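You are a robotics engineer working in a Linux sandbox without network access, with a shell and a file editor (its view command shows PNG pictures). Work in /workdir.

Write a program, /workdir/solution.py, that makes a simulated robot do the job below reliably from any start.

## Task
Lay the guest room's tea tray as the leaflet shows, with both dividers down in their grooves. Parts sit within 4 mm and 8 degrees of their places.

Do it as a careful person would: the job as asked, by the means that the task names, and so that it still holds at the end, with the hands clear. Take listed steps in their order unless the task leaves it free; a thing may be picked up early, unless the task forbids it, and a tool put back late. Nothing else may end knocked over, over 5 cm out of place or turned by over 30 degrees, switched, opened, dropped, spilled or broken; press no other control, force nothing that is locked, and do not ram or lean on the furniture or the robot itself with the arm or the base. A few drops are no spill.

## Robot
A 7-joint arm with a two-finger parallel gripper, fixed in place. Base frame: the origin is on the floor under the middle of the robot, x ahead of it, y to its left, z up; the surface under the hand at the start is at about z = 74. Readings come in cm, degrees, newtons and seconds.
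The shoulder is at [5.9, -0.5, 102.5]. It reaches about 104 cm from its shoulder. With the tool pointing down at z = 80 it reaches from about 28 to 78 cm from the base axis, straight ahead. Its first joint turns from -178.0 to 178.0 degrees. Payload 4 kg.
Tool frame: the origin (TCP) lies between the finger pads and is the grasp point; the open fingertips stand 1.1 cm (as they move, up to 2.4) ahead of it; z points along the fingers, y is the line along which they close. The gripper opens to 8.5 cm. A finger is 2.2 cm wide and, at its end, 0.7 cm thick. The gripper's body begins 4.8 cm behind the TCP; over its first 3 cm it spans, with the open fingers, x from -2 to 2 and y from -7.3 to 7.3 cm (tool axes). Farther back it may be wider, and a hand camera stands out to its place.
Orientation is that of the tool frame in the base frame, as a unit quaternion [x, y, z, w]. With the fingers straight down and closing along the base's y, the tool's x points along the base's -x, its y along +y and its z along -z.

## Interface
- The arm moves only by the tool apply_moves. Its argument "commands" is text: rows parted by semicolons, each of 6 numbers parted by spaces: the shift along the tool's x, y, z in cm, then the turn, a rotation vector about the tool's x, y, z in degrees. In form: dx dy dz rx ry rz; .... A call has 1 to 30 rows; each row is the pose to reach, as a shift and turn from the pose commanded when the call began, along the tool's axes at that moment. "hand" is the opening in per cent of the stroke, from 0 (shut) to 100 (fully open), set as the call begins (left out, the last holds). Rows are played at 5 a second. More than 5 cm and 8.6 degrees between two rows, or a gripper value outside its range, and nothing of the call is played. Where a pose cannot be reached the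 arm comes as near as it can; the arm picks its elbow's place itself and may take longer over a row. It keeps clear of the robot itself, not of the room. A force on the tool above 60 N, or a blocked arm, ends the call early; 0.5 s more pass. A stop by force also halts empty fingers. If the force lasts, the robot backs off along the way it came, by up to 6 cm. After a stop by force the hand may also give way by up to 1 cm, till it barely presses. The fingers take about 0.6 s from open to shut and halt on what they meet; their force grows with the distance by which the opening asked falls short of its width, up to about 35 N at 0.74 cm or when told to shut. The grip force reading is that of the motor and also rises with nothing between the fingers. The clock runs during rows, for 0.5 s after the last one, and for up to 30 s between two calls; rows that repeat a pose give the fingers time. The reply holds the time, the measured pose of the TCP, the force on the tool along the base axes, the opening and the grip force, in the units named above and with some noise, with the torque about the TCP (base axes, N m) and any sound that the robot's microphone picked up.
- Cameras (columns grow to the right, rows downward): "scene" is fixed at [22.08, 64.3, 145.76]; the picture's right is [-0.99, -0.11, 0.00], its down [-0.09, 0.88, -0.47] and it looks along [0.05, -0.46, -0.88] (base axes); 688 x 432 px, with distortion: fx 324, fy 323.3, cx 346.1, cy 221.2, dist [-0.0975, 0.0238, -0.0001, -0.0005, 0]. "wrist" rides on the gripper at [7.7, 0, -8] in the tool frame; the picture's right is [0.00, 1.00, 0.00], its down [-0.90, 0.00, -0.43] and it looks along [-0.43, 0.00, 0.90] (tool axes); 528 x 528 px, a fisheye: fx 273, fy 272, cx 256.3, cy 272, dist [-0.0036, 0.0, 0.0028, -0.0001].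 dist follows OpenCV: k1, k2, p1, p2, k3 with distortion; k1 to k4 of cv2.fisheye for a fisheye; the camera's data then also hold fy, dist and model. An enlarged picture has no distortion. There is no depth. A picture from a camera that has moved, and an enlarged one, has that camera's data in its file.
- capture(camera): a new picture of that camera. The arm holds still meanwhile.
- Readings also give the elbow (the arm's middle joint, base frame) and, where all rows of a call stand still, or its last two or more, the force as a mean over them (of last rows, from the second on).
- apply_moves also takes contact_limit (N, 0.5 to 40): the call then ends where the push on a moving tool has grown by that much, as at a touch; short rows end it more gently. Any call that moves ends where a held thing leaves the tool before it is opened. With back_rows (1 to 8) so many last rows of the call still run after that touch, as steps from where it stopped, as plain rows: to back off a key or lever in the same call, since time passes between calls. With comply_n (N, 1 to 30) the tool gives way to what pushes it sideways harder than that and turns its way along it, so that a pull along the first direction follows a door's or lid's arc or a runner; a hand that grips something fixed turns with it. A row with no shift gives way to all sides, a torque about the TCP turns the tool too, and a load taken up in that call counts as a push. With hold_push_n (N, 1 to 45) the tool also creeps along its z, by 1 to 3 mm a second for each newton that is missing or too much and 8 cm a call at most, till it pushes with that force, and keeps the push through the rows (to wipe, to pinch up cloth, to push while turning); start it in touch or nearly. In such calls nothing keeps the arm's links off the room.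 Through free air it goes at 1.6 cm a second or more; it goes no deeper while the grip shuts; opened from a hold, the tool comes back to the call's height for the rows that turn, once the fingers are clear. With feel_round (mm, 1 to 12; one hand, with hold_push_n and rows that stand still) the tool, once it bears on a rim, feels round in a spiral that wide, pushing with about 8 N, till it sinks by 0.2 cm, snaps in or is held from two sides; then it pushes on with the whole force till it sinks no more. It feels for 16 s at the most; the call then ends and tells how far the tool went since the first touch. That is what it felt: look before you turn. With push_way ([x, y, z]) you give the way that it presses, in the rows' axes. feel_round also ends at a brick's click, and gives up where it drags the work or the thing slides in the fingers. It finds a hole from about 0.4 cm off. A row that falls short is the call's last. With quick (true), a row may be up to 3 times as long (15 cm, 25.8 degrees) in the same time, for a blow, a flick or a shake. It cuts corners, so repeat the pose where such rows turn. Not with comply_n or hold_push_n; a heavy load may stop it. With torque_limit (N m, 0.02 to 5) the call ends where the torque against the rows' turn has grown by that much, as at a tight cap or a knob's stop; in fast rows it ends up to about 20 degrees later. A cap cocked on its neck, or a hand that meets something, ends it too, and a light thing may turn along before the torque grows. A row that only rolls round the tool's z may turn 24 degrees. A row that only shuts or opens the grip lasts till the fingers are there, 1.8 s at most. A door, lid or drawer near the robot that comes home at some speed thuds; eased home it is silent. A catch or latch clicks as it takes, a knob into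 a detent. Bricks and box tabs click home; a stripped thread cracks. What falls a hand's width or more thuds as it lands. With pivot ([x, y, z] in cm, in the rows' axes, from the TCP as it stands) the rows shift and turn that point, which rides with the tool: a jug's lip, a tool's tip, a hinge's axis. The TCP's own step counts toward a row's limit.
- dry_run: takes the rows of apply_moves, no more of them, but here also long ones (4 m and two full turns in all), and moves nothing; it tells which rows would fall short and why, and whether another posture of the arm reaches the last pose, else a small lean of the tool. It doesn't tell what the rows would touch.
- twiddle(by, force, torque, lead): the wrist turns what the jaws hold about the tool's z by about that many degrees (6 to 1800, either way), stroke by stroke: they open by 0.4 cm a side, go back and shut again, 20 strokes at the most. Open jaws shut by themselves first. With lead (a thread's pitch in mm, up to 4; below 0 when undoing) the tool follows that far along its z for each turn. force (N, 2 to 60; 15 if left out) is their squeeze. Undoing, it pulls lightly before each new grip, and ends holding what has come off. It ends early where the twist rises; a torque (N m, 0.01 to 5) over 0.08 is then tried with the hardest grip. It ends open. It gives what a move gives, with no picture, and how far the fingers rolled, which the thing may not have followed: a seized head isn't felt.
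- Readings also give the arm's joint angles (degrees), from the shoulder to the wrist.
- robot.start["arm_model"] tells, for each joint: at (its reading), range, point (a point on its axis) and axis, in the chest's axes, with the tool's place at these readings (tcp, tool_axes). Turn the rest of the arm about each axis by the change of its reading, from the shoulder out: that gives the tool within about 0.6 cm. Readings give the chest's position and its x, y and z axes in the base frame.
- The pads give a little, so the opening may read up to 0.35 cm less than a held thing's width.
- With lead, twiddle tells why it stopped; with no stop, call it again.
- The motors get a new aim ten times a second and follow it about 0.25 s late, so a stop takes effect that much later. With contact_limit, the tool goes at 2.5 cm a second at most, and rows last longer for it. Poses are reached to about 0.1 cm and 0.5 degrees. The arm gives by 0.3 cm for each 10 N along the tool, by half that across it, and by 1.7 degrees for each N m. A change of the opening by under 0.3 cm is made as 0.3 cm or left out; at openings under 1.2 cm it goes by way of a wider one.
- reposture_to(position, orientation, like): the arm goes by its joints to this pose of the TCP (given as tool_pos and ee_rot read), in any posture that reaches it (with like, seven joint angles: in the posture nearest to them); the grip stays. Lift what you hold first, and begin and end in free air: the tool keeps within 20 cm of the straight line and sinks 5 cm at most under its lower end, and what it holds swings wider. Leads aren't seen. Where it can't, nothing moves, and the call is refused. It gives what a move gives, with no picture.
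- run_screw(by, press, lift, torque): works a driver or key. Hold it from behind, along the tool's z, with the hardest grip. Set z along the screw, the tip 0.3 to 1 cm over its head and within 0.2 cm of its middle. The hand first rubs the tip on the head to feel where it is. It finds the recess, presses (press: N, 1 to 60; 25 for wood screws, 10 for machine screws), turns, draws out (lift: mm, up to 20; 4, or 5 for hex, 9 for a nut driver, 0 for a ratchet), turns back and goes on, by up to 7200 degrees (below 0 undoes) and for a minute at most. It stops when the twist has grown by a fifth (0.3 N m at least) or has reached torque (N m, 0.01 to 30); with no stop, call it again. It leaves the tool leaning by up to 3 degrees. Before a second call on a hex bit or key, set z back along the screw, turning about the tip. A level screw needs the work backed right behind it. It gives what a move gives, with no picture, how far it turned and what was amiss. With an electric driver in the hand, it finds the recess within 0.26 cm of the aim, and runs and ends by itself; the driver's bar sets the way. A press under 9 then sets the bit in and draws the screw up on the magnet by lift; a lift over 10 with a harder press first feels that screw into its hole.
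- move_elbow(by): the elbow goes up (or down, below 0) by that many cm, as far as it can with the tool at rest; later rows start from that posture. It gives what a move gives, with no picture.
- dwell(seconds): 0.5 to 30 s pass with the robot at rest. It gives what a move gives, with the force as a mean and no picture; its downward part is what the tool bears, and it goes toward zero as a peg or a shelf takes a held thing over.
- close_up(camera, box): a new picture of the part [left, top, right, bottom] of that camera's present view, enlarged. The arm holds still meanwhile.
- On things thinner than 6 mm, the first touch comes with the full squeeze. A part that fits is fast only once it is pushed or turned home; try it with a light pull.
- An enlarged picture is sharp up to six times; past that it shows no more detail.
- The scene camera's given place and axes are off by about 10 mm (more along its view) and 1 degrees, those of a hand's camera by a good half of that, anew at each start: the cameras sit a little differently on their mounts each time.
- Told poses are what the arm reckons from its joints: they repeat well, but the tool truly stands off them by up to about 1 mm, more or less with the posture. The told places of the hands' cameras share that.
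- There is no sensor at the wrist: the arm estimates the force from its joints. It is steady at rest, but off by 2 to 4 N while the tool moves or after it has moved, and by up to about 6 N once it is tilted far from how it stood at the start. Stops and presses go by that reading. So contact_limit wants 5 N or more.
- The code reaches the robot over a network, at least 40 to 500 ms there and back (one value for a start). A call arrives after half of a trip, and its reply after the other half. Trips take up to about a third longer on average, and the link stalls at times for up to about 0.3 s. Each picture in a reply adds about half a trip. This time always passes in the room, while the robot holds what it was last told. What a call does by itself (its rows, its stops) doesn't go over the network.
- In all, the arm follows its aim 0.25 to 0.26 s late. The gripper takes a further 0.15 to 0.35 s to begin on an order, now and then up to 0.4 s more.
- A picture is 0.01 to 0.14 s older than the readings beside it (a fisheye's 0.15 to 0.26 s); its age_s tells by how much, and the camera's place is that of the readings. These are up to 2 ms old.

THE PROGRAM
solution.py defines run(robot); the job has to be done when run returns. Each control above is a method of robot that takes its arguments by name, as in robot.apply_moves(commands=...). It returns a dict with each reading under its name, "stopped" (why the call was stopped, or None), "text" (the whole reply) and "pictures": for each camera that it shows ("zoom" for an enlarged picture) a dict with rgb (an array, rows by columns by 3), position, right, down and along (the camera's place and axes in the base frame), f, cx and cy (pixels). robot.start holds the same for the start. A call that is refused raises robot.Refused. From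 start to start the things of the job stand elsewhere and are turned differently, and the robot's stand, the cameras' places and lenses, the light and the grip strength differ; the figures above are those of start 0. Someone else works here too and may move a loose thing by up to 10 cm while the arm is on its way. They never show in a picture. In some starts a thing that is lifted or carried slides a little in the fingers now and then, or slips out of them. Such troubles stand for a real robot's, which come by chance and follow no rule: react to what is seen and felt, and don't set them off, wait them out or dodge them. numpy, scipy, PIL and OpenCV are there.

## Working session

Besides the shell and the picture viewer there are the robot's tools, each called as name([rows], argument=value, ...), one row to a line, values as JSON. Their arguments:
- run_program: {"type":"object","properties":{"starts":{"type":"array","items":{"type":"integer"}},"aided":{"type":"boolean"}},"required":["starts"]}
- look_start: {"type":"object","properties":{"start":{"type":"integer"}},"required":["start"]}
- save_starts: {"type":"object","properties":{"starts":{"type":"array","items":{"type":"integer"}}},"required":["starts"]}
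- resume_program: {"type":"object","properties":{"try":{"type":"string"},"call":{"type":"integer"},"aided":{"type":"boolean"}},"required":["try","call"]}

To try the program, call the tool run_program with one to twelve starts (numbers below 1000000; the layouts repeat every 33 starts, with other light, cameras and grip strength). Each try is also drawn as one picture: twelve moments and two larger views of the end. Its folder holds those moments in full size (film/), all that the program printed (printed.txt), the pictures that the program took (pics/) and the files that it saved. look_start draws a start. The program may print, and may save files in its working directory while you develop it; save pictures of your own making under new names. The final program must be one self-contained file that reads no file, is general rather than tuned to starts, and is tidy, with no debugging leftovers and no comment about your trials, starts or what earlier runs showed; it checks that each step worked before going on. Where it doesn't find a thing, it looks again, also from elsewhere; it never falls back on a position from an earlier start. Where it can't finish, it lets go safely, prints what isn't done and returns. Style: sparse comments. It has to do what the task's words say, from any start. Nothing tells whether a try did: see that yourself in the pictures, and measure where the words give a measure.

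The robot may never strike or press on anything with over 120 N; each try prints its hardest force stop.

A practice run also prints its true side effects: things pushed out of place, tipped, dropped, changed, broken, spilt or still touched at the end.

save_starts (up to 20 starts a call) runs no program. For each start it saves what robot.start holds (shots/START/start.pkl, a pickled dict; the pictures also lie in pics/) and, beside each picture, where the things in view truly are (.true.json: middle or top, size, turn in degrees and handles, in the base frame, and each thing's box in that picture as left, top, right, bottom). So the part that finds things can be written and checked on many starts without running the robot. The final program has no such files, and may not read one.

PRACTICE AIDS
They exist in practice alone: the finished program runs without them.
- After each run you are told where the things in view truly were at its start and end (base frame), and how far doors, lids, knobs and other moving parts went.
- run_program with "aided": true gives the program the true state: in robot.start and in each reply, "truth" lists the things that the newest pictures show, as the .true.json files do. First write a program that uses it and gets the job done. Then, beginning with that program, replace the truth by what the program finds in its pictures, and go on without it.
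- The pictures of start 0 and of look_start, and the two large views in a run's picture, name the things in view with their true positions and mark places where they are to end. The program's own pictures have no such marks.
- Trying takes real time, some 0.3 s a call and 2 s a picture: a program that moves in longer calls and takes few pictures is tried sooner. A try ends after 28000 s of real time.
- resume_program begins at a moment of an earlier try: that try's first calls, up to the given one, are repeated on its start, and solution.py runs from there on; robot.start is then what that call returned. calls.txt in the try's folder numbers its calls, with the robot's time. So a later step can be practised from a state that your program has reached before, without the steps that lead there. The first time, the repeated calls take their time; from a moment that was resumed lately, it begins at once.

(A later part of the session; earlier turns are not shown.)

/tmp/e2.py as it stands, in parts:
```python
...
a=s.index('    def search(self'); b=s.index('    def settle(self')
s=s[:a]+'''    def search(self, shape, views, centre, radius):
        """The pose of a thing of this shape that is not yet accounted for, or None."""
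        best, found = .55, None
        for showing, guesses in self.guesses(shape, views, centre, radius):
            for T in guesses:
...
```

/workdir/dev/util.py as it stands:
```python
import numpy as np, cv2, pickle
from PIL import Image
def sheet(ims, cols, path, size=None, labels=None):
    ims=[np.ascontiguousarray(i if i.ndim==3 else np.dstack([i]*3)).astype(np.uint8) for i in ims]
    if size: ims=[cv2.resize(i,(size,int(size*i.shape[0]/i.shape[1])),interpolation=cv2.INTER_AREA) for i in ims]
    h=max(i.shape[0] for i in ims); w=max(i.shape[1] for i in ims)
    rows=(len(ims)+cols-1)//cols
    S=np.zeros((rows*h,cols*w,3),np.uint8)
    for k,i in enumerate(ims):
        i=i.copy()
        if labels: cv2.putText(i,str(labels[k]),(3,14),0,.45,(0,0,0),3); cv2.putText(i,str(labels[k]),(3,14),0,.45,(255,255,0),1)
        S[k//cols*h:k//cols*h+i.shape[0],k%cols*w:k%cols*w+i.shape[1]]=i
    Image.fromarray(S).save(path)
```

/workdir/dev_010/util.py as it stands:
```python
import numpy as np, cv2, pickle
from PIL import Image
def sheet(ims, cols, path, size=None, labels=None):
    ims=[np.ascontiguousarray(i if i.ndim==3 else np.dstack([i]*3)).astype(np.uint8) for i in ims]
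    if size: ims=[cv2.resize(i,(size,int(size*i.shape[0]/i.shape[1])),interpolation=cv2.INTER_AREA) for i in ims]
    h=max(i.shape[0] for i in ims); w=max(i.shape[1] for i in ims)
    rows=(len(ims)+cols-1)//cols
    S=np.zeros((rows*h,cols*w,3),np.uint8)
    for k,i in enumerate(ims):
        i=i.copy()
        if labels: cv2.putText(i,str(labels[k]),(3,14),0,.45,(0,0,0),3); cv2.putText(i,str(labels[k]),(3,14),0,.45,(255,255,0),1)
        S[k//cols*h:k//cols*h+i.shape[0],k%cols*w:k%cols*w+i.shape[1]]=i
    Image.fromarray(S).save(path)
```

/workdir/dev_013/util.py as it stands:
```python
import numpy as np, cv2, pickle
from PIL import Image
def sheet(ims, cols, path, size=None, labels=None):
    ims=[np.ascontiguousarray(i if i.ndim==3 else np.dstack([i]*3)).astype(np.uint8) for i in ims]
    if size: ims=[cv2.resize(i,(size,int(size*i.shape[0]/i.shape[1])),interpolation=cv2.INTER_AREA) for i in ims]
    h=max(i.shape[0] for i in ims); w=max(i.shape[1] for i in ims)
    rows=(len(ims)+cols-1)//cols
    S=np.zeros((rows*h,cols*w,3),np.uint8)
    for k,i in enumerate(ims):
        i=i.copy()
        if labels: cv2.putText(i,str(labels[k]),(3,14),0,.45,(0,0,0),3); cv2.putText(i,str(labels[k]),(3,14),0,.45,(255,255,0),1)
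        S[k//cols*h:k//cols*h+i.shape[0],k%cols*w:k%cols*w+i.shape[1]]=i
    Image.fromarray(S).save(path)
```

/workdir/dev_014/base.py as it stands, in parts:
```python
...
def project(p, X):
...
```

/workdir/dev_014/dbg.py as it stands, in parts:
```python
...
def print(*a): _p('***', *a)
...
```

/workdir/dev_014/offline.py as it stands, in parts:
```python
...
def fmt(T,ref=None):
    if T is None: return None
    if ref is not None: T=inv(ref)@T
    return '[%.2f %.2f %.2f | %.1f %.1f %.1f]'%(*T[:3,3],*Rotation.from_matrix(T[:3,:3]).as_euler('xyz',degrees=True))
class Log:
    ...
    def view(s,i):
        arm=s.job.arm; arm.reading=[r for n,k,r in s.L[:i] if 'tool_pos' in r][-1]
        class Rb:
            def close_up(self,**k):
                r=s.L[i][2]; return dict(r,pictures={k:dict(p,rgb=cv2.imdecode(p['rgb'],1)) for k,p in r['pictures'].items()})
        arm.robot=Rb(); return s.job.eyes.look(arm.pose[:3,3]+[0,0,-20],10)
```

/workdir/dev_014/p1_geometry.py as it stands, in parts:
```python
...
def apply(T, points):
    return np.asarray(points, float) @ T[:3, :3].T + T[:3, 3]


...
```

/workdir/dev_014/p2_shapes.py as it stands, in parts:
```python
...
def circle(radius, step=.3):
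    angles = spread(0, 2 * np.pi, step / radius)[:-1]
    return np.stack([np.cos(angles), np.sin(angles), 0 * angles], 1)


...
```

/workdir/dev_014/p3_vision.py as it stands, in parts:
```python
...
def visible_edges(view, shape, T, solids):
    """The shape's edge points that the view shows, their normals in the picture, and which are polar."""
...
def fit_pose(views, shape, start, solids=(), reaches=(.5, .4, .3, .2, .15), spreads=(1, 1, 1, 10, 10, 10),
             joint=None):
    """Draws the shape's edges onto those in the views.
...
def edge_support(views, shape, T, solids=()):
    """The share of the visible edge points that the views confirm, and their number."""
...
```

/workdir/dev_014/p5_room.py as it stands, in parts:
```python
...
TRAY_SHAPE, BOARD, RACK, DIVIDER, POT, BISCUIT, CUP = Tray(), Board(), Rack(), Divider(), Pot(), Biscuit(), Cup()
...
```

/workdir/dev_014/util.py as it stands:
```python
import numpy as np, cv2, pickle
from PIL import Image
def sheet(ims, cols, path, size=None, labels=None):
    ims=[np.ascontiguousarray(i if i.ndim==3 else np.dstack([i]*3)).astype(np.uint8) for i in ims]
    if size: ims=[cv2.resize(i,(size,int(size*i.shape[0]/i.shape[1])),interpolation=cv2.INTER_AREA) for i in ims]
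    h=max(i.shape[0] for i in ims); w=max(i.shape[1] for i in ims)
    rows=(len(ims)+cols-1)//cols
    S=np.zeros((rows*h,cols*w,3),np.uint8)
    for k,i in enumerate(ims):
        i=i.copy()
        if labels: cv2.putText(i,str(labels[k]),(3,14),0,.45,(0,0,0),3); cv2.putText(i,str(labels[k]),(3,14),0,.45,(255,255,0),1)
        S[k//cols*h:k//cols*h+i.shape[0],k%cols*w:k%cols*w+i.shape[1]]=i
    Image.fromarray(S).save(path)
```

```bash
cd /workdir; sed -n 1,110p runs/014_start38/trace.txt | cut -c1-190
```

```text
 17    26  search rack [-22.40 7.48 -0.00 | -0.0 -0.0 -179.9] 0.88 0.94 0.5s
 17    26  search divider [-20.61 7.48 3.09 | -0.0 0.0 -179.9] 0.89 0.81 0.9s
 17    26  search divider [-24.21 7.48 3.09 | -0.0 0.0 -179.9] 0.89 0.89 0.9s
 17    26  search tea carton [31.51 -1.50 4.39 | -0.0 -0.0 176.2] 0.90 0.99 0.9s
 17    26  search coffee carton [-44.43 11.30 0.80 | -17.8 90.0 140.9] 0.93 1.00 2.0s
 17    26  search sugar carton [23.29 -5.60 4.39 | 0.0 -0.0 91.2] 0.93 0.90 0.9s
 17    26  search milk pot [-37.03 2.93 1.25 | 0.0 0.0 45.0] 0.87 0.90 0.8s
 17    26  search milk pot [20.99 -13.51 1.25 | 0.0 0.0 44.9] 0.86 0.85 0.9s
 17    26  search biscuit carton [33.42 -9.20 0.89 | 0.0 0.0 20.7] 0.92 0.94 1.0s
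 17    26  search biscuit carton [-31.72 -15.59 0.90 | 0.0 0.0 -24.3] 0.90 0.89 1.0s
 17    26  search cup [24.81 6.38 3.19 | 0.0 0.0 34.2] 0.93 0.99 1.5s
 17    26  search cup [-12.20 -19.80 3.20 | 0.0 0.0 32.7] 0.86 0.99 1.3s
 17    26 setup [51.60 27.55 74.90 | -0.0 -0.0 -45.0] mount [-0.23 -0.46 -0.01 | 0.5 -0.4 0.2] board [0.08 -2.55 -0.00 | 0.0 0.0 -0.1] rack [-22.40 7.48 -0.00 | -0.0 -0.0 -179.9]
 20    64 *** flipped [15.2, 26.4, -47.0, 81.3, -160.6, -80.5, -112.5]
 21    65  UNTANGLE [15.2, 26.4, -47.0, 81.3, -160.6, -80.5, -112.5] [11.3, 21.0, -50.6, 77.7, -163.7, -88.6, -110.5]
 21    65 *** untangled [11.3, 21.0, -50.6, 77.7, -163.7, -88.6, -110.5]
 23    80  UNTANGLE [11.3, 21.0, -50.6, 77.7, -163.7, -88.6, -110.5] [43.8, 14.7, -1.5, 78.6, 0.2, 86.8, -0.2]
 25    83  plan divider cost 1/0 w 5.6 gap 0.90 lean 0 0 twist -97 -80 to [-2.60 5.80 4.50 | 0.0 0.0 180.0] 0.1s
 28    86  refit divider [-20.77 7.53 3.01 | 0.2 -1.2 179.9] 0.92/64
 32    97  picked open 5.61 force 20.5 inhand [0.04 0.00 0.04 | 0.1 -0.2 -0.0]
 34   100 *** dropped divider 6 [-12.64 6.79 8.51 | 0.1 -0.9 179.8]
 36   102 *** left divider: the divider slipped out
 43   115  search divider [-11.13 6.91 1.70 | -39.1 90.0 139.6] 0.93 0.59 1.7s
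 45   119  plan divider cost 201/90 w 5.6 gap 0.90 lean 45 45 twist -112 -59 to [-2.60 5.80 4.50 | 0.0 0.0 180.0] 0.1s
 49   128  refit divider [-11.13 6.91 1.70 | -38.8 90.0 139.9] 0.82/81
 53   135  picked open 5.61 force 20.3 inhand [-0.02 0.00 0.05 | 0.0 0.4 -0.1]
 55   139  inhand [0.01 -0.08 0.00 | -0.0 -1.7 0.6] 0.87 F 20.8 0.1s
 57   140  inhand [0.04 -0.05 -0.02 | 0.1 -3.3 0.1] 0.81 F 20.6 0.1s
 58   141  lined [0.01 0.06 -0.04 | 0.1 0.0 0.0] tray [0.37 0.03 -0.01 | -0.0 -0.0 0.1] 0.56/239
 59   141    STOP stopped in row 11: the force on the tool changed by as much  [-1.7, 1.7, 0.9] 20.7 5.61
 59   144  lowered 2.14 [-0.02 -0.00 2.84 | 0.1 0.0 0.0] [-1.7, 1.7, 0.9]
 61   145  inhand [-0.02 -0.03 -0.03 | 0.4 -0.2 -2.4] 0.84 F 20.7 0.1s
 63   146  inhand [0.03 -0.07 0.00 | -0.1 -2.6 0.1] 0.85 F 19.8 0.1s
 65   148  inhand [-0.02 -0.03 -0.04 | 0.2 -0.3 -2.7] 0.83 F 20.4 0.1s
 67   149  inhand [0.05 -0.05 -0.04 | 0.0 -3.6 -0.5] 0.78 F 21.1 0.1s
 68   150  lined [-0.03 -0.01 0.12 | -0.1 -0.1 -0.1] tray [0.39 0.05 -0.01 | -0.0 -0.0 0.0] 0.53/244
 69   150    STOP stopped in row 11: the force on the tool changed by as much  [-1.3, 0.8, 1.7] 20.9 5.61
 69   152  lowered 2.13 [0.03 0.03 2.83 | -0.1 -0.2 -0.2] [-1.3, 0.8, 1.7]
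 71   154  inhand [0.02 -0.01 -0.02 | 0.3 -1.8 -2.1] 0.82 F 21.4 0.1s
 72   155  lined [-0.01 -0.01 0.01 | 0.2 0.4 -0.2] tray [0.33 0.04 -0.00 | -0.0 -0.0 0.0] 0.57/243
 73   155    STOP stopped in row 11: the force on the tool changed by as much  [-0.4, 2.4, 0.1] 20.5 5.61
 73   158  lowered 2.10 [0.01 -0.06 2.86 | 0.1 -0.3 -0.1] [-0.4, 2.4, 0.1]
 75   159  inhand [0.00 -0.05 -0.01 | 0.3 -1.2 -0.0] 0.86 F 20.6 0.1s
 76   160  lined [-0.02 -0.01 -0.02 | 0.3 0.1 -0.0] tray [0.35 0.05 -0.01 | -0.0 -0.0 0.0] 0.58/243
 77   160    STOP stopped in row 10: the force on the tool changed by as much  [-1.1, 1.2, 0.0] 20.8 5.61
 77   162  lowered 2.01 [0.08 0.08 2.83 | -0.3 -0.4 0.0] [-1.1, 1.2, 0.0]
 80   168  inhand [0.02 -0.03 0.09 | 0.4 0.4 0.7] 0.88 F 20.6 0.1s
 81   169  lined [0.02 0.02 0.02 | 0.3 0.1 -0.0] tray [0.35 0.05 -0.01 | -0.0 -0.0 0.0] 0.58/243
 83   174  lowered -0.03 [-0.11 0.02 0.06 | -0.2 -0.2 0.2] [1.2, 0.4, 0.9]
 91   190 review tray [0.01 0.03 0.02 | -0.0 -0.0 -0.1] 0.93/1592
 91   190 *** left divider: the divider does not go down
 94   194  plan divider cost 201/90 w 5.6 gap 0.90 lean 45 45 twist -111 -59 to [-2.60 5.80 4.50 | 0.0 0.0 180.0] 0.1s
 97   198  refit divider [-11.20 6.89 1.70 | -41.6 90.0 138.4] 0.85/81
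101   209  picked open 5.61 force 20.5 inhand [-0.03 0.00 -0.02 | -0.1 0.2 -0.1]
103   214  inhand [0.01 -0.05 -0.21 | -0.3 -1.7 0.1] 0.87 F 20.2 0.1s
105   215  inhand [0.05 -0.04 -0.22 | -0.2 -3.8 0.6] 0.78 F 20.9 0.1s
106   216  lined [-0.02 -0.02 -0.01 | -0.3 0.1 0.2] tray [0.38 0.03 -0.01 | -0.0 -0.0 0.1] 0.54/241
107   216    STOP stopped in row 10: the force on the tool changed by as much  [-0.7, 1.0, 0.4] 20.4 5.61
107   218  lowered 2.35 [-0.01 0.05 2.85 | 0.2 -0.1 0.1] [-0.7, 1.0, 0.4]
109   220  inhand [0.07 -0.08 -0.21 | -0.2 -4.1 0.8] 0.73 F 20.5 0.2s
110   221  lined [0.02 -0.03 0.00 | -0.0 0.2 -0.2] tray [0.37 0.06 -0.01 | -0.0 -0.0 0.1] 0.57/240
111   221    STOP stopped in row 10: the force on the tool changed by as much  [-0.9, -0.9, 0.5] 20.5 5.61
111   224  lowered 2.35 [0.02 0.01 2.85 | 0.0 0.1 -0.2] [-0.9, -0.9, 0.5]
113   225  inhand [0.06 -0.05 -0.20 | -0.2 -3.9 -0.2] 0.78 F 20.4 0.2s
114   226  lined [0.01 0.03 -0.03 | 0.3 0.1 0.1] tray [0.30 0.05 -0.00 | -0.0 -0.0 0.1] 0.58/241
115   226    STOP stopped in row 10: the force on the tool changed by as much  [-1.2, 2.2, 1.0] 20.7 5.61
115   229  lowered 2.37 [-0.03 -0.10 2.88 | -0.2 -0.1 0.2] [-1.2, 2.2, 1.0]
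117   230  inhand [0.09 -0.05 -0.23 | -0.0 -5.1 0.4] 0.68 F 20.2 0.4s
118   232  lined [-0.01 -0.01 0.10 | -0.0 -0.1 -0.5] tray [0.48 0.07 -0.01 | -0.0 -0.0 -0.0] 0.60/239
119   232    STOP stopped in row 12: the force on the tool changed by as much  [-0.7, 1.1, -0.3] 20.1 5.61
119   234  lowered 1.89 [0.07 0.10 2.35 | -0.0 -0.1 0.1] [-0.7, 1.1, -0.3]
122   240  inhand [-0.18 -0.08 -0.05 | 0.1 -1.4 0.8] 0.85 F 20.0 0.1s
124   241  inhand [-0.12 -0.06 -0.06 | -0.0 -0.7 0.7] 0.88 F 19.8 0.1s
125   242  lined [0.03 -0.03 -0.00 | 0.1 0.2 0.1] tray [0.48 0.07 -0.01 | -0.0 -0.0 -0.0] 0.60/239
127   248  lowered -0.10 [-0.25 0.01 0.03 | 0.1 -0.1 -0.3] [1.3, 1.9, -0.4]
135   263 review tray [0.02 0.01 0.01 | -0.0 -0.0 -0.1] 0.94/1582
135   263 *** left divider: the divider does not go down
138   267  plan divider cost 200/90 w 5.6 gap 0.90 lean 45 45 twist -110 -59 to [-2.60 5.80 4.50 | 0.0 0.0 180.0] 0.1s
141   271  refit divider [-11.19 6.81 1.51 | 177.1 88.9 -2.1] 0.89/64
141   271  plan none 0.0s
141   271  plan none 0.0s
141   271 *** left divider: the divider cannot be taken where it lies
148   285  search divider [-11.12 6.80 1.70 | -41.7 90.0 139.1] 0.91 0.57 2.0s
150   289  plan divider cost 201/90 w 5.6 gap 0.90 lean 45 45 twist -110 -59 to [-2.60 5.80 4.50 | 0.0 0.0 180.0] 0.1s
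154   298  refit divider [-11.14 6.79 1.70 | -40.7 90.0 140.1] 0.86/81
158   308  picked open 5.61 force 20.7 inhand [-0.03 0.00 0.04 | 0.1 0.2 -0.0]
160   313  inhand [0.02 -0.03 -0.07 | -0.4 -2.4 0.2] 0.87 F 20.6 0.1s
162   314  inhand [0.02 -0.03 -0.03 | -0.4 -2.4 0.1] 0.82 F 20.8 0.1s
163   315  lined [0.02 0.00 -0.04 | 0.0 -0.1 -0.2] tray [0.40 0.03 -0.00 | -0.0 -0.0 0.0] 0.57/240
164   315    STOP stopped in row 11: the force on the tool changed by as much  [-0.7, 0.7, 1.2] 20.8 5.61
164   318  lowered 2.10 [0.04 0.09 2.86 | 0.0 -0.1 -0.2] [-0.7, 0.7, 1.2]
166   319  inhand [-0.05 -0.04 -0.06 | 0.2 0.7 -2.4] 0.82 F 20.6 0.1s
168   320  inhand [0.02 -0.03 -0.04 | -0.1 -2.5 0.0] 0.85 F 20.0 0.1s
170   321  inhand [0.03 -0.05 -0.00 | -0.1 -2.5 0.7] 0.79 F 20.5 0.1s
171   322  lined [-0.03 -0.04 0.06 | -0.2 0.0 -0.2] tray [0.28 0.04 -0.00 | 0.0 -0.0 0.0] 0.56/242
172   322    STOP stopped in row 10: the force on the tool changed by as much  [-0.1, 2.0, -0.1] 20.4 5.61
172   325  lowered 2.13 [0.03 -0.03 2.88 | -0.1 0.1 -0.2] [-0.1, 2.0, -0.1]
174   326  inhand [0.03 -0.08 -0.06 | -0.1 -2.8 0.6] 0.72 F 20.2 0.1s
175   327  lined [-0.07 -0.05 0.08 | -0.2 -0.0 0.0] tray [0.37 0.04 -0.01 | -0.0 -0.0 0.1] 0.53/240
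176   327    STOP stopped in row 10: the force on the tool changed by as much  [-1.4, 1.3, -0.4] 21.0 5.61
176   330  lowered 2.18 [0.03 -0.00 2.89 | -0.2 -0.0 0.0] [-1.4, 1.3, -0.4]
178   331  inhand [0.01 -0.01 -0.08 | -0.0 -2.0 -0.4] 0.82 F 20.7 0.1s
179   332  lined [-0.08 -0.03 0.03 | -0.1 -0.0 -0.2] tray [0.38 0.04 -0.01 | -0.0 -0.0 0.1] 0.53/241
180   332    STOP stopped in row 10: the force on the tool changed by as much  [0.0, 0.8, 2.2] 20.6 5.61
180   335  lowered 2.11 [0.02 0.09 2.82 | -0.1 -0.0 -0.2] [0.0, 0.8, 2.2]
183   340  inhand [0.01 -0.06 0.07 | 0.0 -0.2 0.5] 0.88 F 20.7 0.1s
184   342  lined [0.02 0.01 0.04 | 0.2 0.3 -0.0] tray [0.38 0.04 -0.01 | -0.0 -0.0 0.1] 0.53/241
186   347  lowered -0.14 [-0.06 -0.01 -0.02 | -0.3 0.1 -0.4] [1.2, 1.1, 0.9]
194   362 review tray [0.01 0.04 0.01 | -0.0 -0.0 -0.1] 0.93/1583
194   362 *** left divider: the divider does not go down
```

```bash
cd /workdir; sed -n 14,75p runs/014_start41/trace.txt | cut -c1-190; cat /tmp/lp.py /tmp/calls.py
```

```text
 19    64 *** refused it found no way there; nothing moved
 19    64 *** flipped [59.2, 20.4, 21.2, 82.6, -7.4, 78.7, 92.3]
 19    64 *** untangled [59.2, 20.4, 21.2, 82.6, -7.4, 78.7, 92.3]
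 21    68  plan divider cost 1/0 w 5.6 gap 0.90 lean 0 0 twist 83 99 to [-2.60 5.80 4.50 | 0.0 0.0 180.0] 0.1s
 24    72  refit divider [-20.63 7.51 3.11 | 0.0 -0.0 180.0] 0.83/66
 28    85  picked open 5.61 force 19.5 inhand [0.04 0.00 -0.00 | 0.3 0.2 -0.2]
 30    89 *** dropped divider 9 [-8.63 6.31 10.10 | 0.0 0.2 179.8]
 32    92 *** left divider: the divider slipped out
 39   107  search divider [-12.01 6.56 4.07 | -0.3 1.3 -179.9] 0.94 0.75 8.5s
 41   118  plan divider cost 1/0 w 5.6 gap 0.90 lean 1 0 twist 90 99 to [-2.60 5.80 4.50 | 0.0 0.0 180.0] 0.0s
 44   127  refit divider [-11.99 6.58 4.14 | 0.3 1.5 -179.6] 0.90/89
 48   140  picked open 5.61 force 19.5 inhand [0.02 0.00 0.02 | -0.1 -0.5 -0.3]
 50   142  inhand [0.01 -0.04 0.09 | -0.2 -0.9 -0.5] 0.82 F 20.0 0.1s
 51   144  lined [0.02 0.07 0.06 | -0.0 -0.1 -0.2] tray [0.08 0.01 0.00 | -0.0 -0.0 0.0] 0.70/331
 53   150  lowered -0.11 [0.02 -0.07 1.24 | -0.0 -0.1 0.1] [-0.3, 1.3, 1.5]
 59   160  INSPECT left divider OK [0.05 -0.02 0.00 | 0.0 0.0 -179.8] 0.80/143 tray [0.00 -0.01 0.01 | 0.0 0.0 -0.0] 0.90/571
 61   166  plan divider cost 1/0 w 5.6 gap 0.90 lean 0 0 twist -100 -76 to [2.60 5.80 4.50 | 0.0 0.0 180.0] 0.0s
 64   175  refit divider [-24.29 7.51 3.11 | 0.0 -0.0 180.0] 0.91/66
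 68   187  picked open 5.61 force 19.6 inhand [-0.04 0.00 -0.05 | 0.0 -0.0 0.0]
 70   190 *** dropped divider 4 [-18.06 6.96 7.05 | 0.1 -0.1 180.0]
 72   193 *** right divider: the divider slipped out
 79   208  search divider [-19.72 7.27 2.21 | 137.1 90.0 137.0] 0.95 0.59 20.6s
 81   231  plan divider cost 126/15 w 5.6 gap 0.90 lean 38 53 twist 102 81 to [2.60 5.80 4.50 | 0.0 0.0 0.0] 0.1s
 84   237  refit divider [-19.72 7.27 2.21 | 137.3 90.0 137.2] 0.76/64
 88   249  picked open 5.61 force 19.2 inhand [0.40 0.00 -0.24 | 0.2 -0.2 -0.1]
 90   254  inhand [0.46 0.03 -0.37 | -0.2 -2.9 0.0] 0.76 F 19.5 0.4s
 92   256  inhand [0.41 -0.02 -0.35 | -0.3 -0.7 1.2] 0.82 F 20.2 0.1s
 93   258  lined [0.02 -0.02 -0.02 | -0.0 0.0 0.2] tray [-0.41 0.00 -0.00 | -0.0 0.0 0.1] 0.56/222
 94   258    STOP stopped in row 10: the force on the tool changed by as much  [-0.6, -2.5, 2.2] 20.0 5.61
 94   260  lowered 2.51 [0.07 0.01 3.01 | -0.0 0.0 0.2] [-0.6, -2.5, 2.2]
 96   262  inhand [0.38 -0.01 -0.37 | -0.3 0.5 1.3] 0.88 F 19.6 0.1s
 97   264  lined [0.01 -0.05 0.05 | -0.1 -0.3 -0.0] tray [-0.37 -0.02 0.00 | 0.0 0.0 0.0] 0.52/223
 98   264    STOP stopped in row 10: the force on the tool changed by as much  [-0.6, -1.7, 1.5] 19.4 5.61
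 98   267  lowered 2.54 [0.00 0.03 2.99 | -0.2 0.2 -0.1] [-0.6, -1.7, 1.5]
100   268  inhand [0.36 -0.03 -0.33 | -0.2 1.2 0.6] 0.90 F 19.2 0.1s
101   270  lined [-0.03 -0.02 0.01 | 0.0 -0.1 -0.2] tray [-0.37 -0.03 0.00 | -0.0 0.0 -0.0] 0.49/219
102   270    STOP stopped in row 9: the force on the tool changed by as much a [-0.4, 0.2, 2.6] 19.9 5.61
102   273  lowered 2.56 [-0.01 -0.11 3.06 | -0.0 -0.0 0.4] [-0.4, 0.2, 2.6]
104   275  inhand [0.34 -0.03 -0.36 | -0.2 1.5 0.8] 0.89 F 20.1 0.1s
105   276  lined [-0.08 -0.02 -0.06 | 0.1 0.3 0.0] tray [-0.35 -0.01 0.00 | 0.0 0.0 -0.0] 0.48/218
106   276    STOP stopped in row 10: the force on the tool changed by as much  [-0.9, -0.3, 1.2] 20.1 5.61
106   279  lowered 2.51 [-0.08 0.15 3.01 | 0.1 -0.2 0.1] [-0.9, -0.3, 1.2]
109   286  inhand [0.08 0.06 -0.31 | -0.4 0.0 0.0] 0.84 F 19.4 0.1s
110   287  lined [-0.03 0.07 -0.02 | 0.1 -0.0 0.0] tray [-0.35 -0.01 0.00 | 0.0 0.0 -0.0] 0.48/218
112   293  lowered 0.20 [-0.31 0.03 0.00 | -0.0 0.2 0.1] [-2.6, -0.7, 5.8]
120   308 review tray [0.00 -0.01 0.00 | -0.0 -0.0 -0.0] 0.84/1571
120   308 *** right divider: the divider does not go down
123   314  plan divider cost 126/15 w 5.6 gap 0.90 lean 38 53 twist 102 81 to [2.60 5.80 4.50 | 0.0 0.0 0.0] 0.1s
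126   323  refit divider [-19.65 7.21 2.21 | 131.5 90.0 131.1] 0.90/64
130   332 *** right divider: the divider was not caught
137   347  search divider [-19.48 7.08 1.36 | -23.0 63.5 -23.8] 0.76 0.52 20.9s
139   371  plan divider cost 96/30 w 5.6 gap 0.90 lean 29 38 twist -87 -94 to [2.60 5.80 4.50 | 0.0 0.0 0.0] 0.1s
142   376  refit divider [-19.72 7.20 2.21 | 5.3 90.0 5.1] 0.86/89
142   376  plan divider cost 153/30 w 5.6 gap 0.90 lean 30 60 twist -80 -101 to [2.60 5.80 4.50 | 0.0 0.0 0.0] 0.1s
145   380  refit divider [-19.72 7.22 2.21 | 131.4 90.0 131.3] 0.92/89
149   393  picked open 5.61 force 19.2 inhand [0.03 0.00 -0.05 | 0.1 -0.1 0.1]
151   398  inhand [0.01 -0.00 -0.35 | 0.1 -0.2 -0.0] 0.92 F 19.3 0.1s
152   400  lined [0.05 -0.09 0.03 | -0.0 -0.2 0.2] tray [-0.09 -0.01 0.00 | -0.0 -0.0 0.1] 0.75/201
154   406  lowered -0.04 [-0.05 -0.01 -0.04 | 0.1 -0.2 -0.3] [0.6, -1.3, 0.6]
160   418  INSPECT right divider OK [0.03 0.00 -0.00 | 0.0 -0.0 -0.1] 0.91/127 tray [-0.03 -0.01 0.01 | 0.0 -0.0 -0.0] 0.87/498
162   422  plan tea carton cost 2/0 w 4.6 gap 0.90 lean 0 0 twist 45 97 to [-5.20 5.80 6.40 | 0.0 0.0 180.0] 0.2s
165   428  refit tea carton [23.41 1.25 4.40 | 0.0 -0.0 103.6] 0.90/172
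import sys,pickle,cv2; sys.path.insert(0,'/workdir/dev')
from util import *
run,a,b=sys.argv[1],int(sys.argv[2]),int(sys.argv[3]); size=int(sys.argv[4]) if len(sys.argv)>4 else 380
L=pickle.load(open(f'/workdir/runs/{run}/log.pkl','rb'))
K=[k for k in range(a,min(b+1,len(L))) if L[k][0]=='close_up'][:24]
sheet([cv2.imdecode(L[k][2]['pictures']['zoom']['rgb'],1) for k in K],1920//size,'/tmp/a.png',size,[str(k) for k in K])
import sys,pickle
run,a,b=sys.argv[1],int(sys.argv[2]),int(sys.argv[3])
L=pickle.load(open(f'/workdir/runs/{run}/log.pkl','rb'))
for k in range(a,min(b+1,len(L))):
    n,kw,r=L[k]
    if 'tool_pos' in r:
        rows=kw.get('commands','').split(';'); print(k,n[:3],'t%.1f'%r['time'],len(rows),'rows',{x:y for x,y in kw.items() if x!='commands'},r['tool_pos'],'F',r['ft_force'],'open',r['opening'],r['gripper_force'],'J',r['joint angles'],(r['stopped'] or '')[:90], [l for l in r['text'].split('\n') if 'heard' in l or 'short' in l or 'limit' in l] or '')
    else: print(k,n)
```

```bash
cd /workdir; cat dev/offline.py; cat dev/util.py | head -60; cat /tmp/ed.py
```

```text
import re,time
from lib import *
def parse(s):
    v=[float(x) for x in s.replace('|',' ').split()]; return pose(v[:3],Rotation.from_euler('xyz',v[3:],degrees=True).as_matrix())
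def fmt(T,ref=None):
    if T is None: return None
    if ref is not None: T=inv(ref)@T
    return '[%.2f %.2f %.2f | %.1f %.1f %.1f]'%(*T[:3,3],*Rotation.from_matrix(T[:3,:3]).as_euler('xyz',degrees=True))
class Log:
    def __init__(s,run):
        s.L=pickle.load(open(f'/workdir/runs/{run}/log.pkl','rb')); s.tr=open(f'/workdir/runs/{run}/trace.txt').read().split('\n')
        class R: start=s.L[0][2]
        s.job=j=Job(R); l=[l for l in s.tr if 'setup' in l][0]; P=[parse(x) for x in re.findall(r'\[(.*?)\]',l)]
        s.room=r=j.room; r.tray=P[0]; j.arm.mount=P[1]; r.board=P[0]@P[2]; r.rack=P[0]@P[3]
        for l in s.tr:
            if 'setup' in l: break
            if 'search' in l and '[' in l and 'rack' not in l:
                p=next(p for p in r.parts if p.pose is None and p.shape.name in l); p.pose=r.tray@parse(re.findall(r'\[(.*?)\]',l)[0])
    def views(s,a,b): return [(i,s.view(i)) for i in range(a,b+1) if s.L[i][0]=='close_up']
    def view(s,i):
        arm=s.job.arm; arm.reading=[r for n,k,r in s.L[:i] if 'tool_pos' in r][-1]
        class Rb:
            def close_up(self,**k):
                r=s.L[i][2]; return dict(r,pictures={k:dict(p,rgb=cv2.imdecode(p['rgb'],1)) for k,p in r['pictures'].items()})
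        arm.robot=Rb(); return s.job.eyes.look(arm.pose[:3,3]+[0,0,-20],10)
import numpy as np, cv2, pickle
from PIL import Image
def sheet(ims, cols, path, size=None, labels=None):
    ims=[np.ascontiguousarray(i if i.ndim==3 else np.dstack([i]*3)).astype(np.uint8) for i in ims]
    if size: ims=[cv2.resize(i,(size,int(size*i.shape[0]/i.shape[1])),interpolation=cv2.INTER_AREA) for i in ims]
    h=max(i.shape[0] for i in ims); w=max(i.shape[1] for i in ims)
    rows=(len(ims)+cols-1)//cols
    S=np.zeros((rows*h,cols*w,3),np.uint8)
    for k,i in enumerate(ims):
        i=i.copy()
        if labels: cv2.putText(i,str(labels[k]),(3,14),0,.45,(0,0,0),3); cv2.putText(i,str(labels[k]),(3,14),0,.45,(255,255,0),1)
        S[k//cols*h:k//cols*h+i.shape[0],k%cols*w:k%cols*w+i.shape[1]]=i
    Image.fromarray(S).save(path)
def sub(f,a,b,n=1):
    f='/workdir/dev/'+[x for x in __import__('os').listdir('/workdir/dev') if x.startswith(f) and x.endswith('.py')][0]
    s=open(f).read(); assert s.count(a)==n,(f,a,s.count(a)); open(f,'w').write(s.replace(a,b))
```

```bash
cd /workdir/dev; cat lib.py; cat > /tmp/tr1.py <<'E'
import sys; sys.path.insert(0,'/workdir/dev')
from offline import *
from util import *
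ims=[]
for run,i in (('014_start38',57),('014_start41',92),('014_start39',54),('014_start37',115)):
    g=Log(run); k=max(j for j in range(i+1) if g.L[j][0]=='close_up'); v=g.view(k)
    for reaches in ((.4,.3,.2,.15),(.15,.15,.1)):
        T=fit_pose([v],TRAY_SHAPE,g.room.tray,[],reaches,(.3,.3,.01,.01,.01,.4))
        print(run,k,reaches,fmt(T,g.room.tray),edge_support([v],TRAY_SHAPE,T,[]))
    im=cv2.resize(v.image.astype(np.uint8),None,fx=1.5,fy=1.5)
    pts,n,p=visible_edges(v,TRAY_SHAPE,g.room.tray,[])
    for q in v.project(apply(g.room.tray,pts)): cv2.circle(im,tuple(int(x) for x in q*1.5),1,(255,0,0),-1)
    ims.append(im)
sheet(ims,2,'/tmp/a.png',800)
E
python3 /tmp/tr1.py
```

```text
import os
_d=os.path.dirname(os.path.abspath(__file__))
for _f in sorted(f for f in os.listdir(_d) if f[0]=='p' and f[1].isdigit()):
    exec(compile(open(os.path.join(_d,_f)).read(),_f,'exec'))
from util import *
def overlay(v,items,solids=()):
    im=v.image.astype(np.uint8).copy()
    for sh,T in items:
        P,n,pol=visible_edges(v,sh,T,solids)
        for q in v.project(apply(T,P)): cv2.circle(im,tuple(int(a) for a in np.round(q*4)),4,(255,0,255),-1,cv2.LINE_AA,2)
    return im
014_start38 57 (0.4, 0.3, 0.2, 0.15) [0.39 0.03 -0.01 | -0.0 -0.0 0.1] (np.float64(0.5541226971935966), 239)
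014_start38 57 (0.15, 0.15, 0.1) [0.01 0.02 -0.00 | -0.0 0.0 0.2] (np.float64(0.5046021506212083), 245)
014_start41 92 (0.4, 0.3, 0.2, 0.15) [-0.38 0.00 -0.00 | -0.0 0.0 0.1] (np.float64(0.5367113831769725), 236)
014_start41 92 (0.15, 0.15, 0.1) [0.10 0.01 0.00 | 0.0 -0.0 -0.1] (np.float64(0.4792547179945359), 245)
014_start39 54 (0.4, 0.3, 0.2, 0.15) [-0.06 -0.03 0.00 | 0.0 0.0 0.0] (np.float64(0.40378747792840597), 232)
014_start39 54 (0.15, 0.15, 0.1) [-0.05 -0.03 0.01 | 0.0 0.0 0.0] (np.float64(0.40638697446381283), 232)
014_start37 115 (0.4, 0.3, 0.2, 0.15) [0.34 -0.11 -0.00 | 0.0 -0.0 0.1] (np.float64(0.49361947310160803), 23)
014_start37 115 (0.15, 0.15, 0.1) [0.36 -0.11 -0.00 | 0.0 -0.0 0.1] (np.float64(0.4925515313157947), 23)
```

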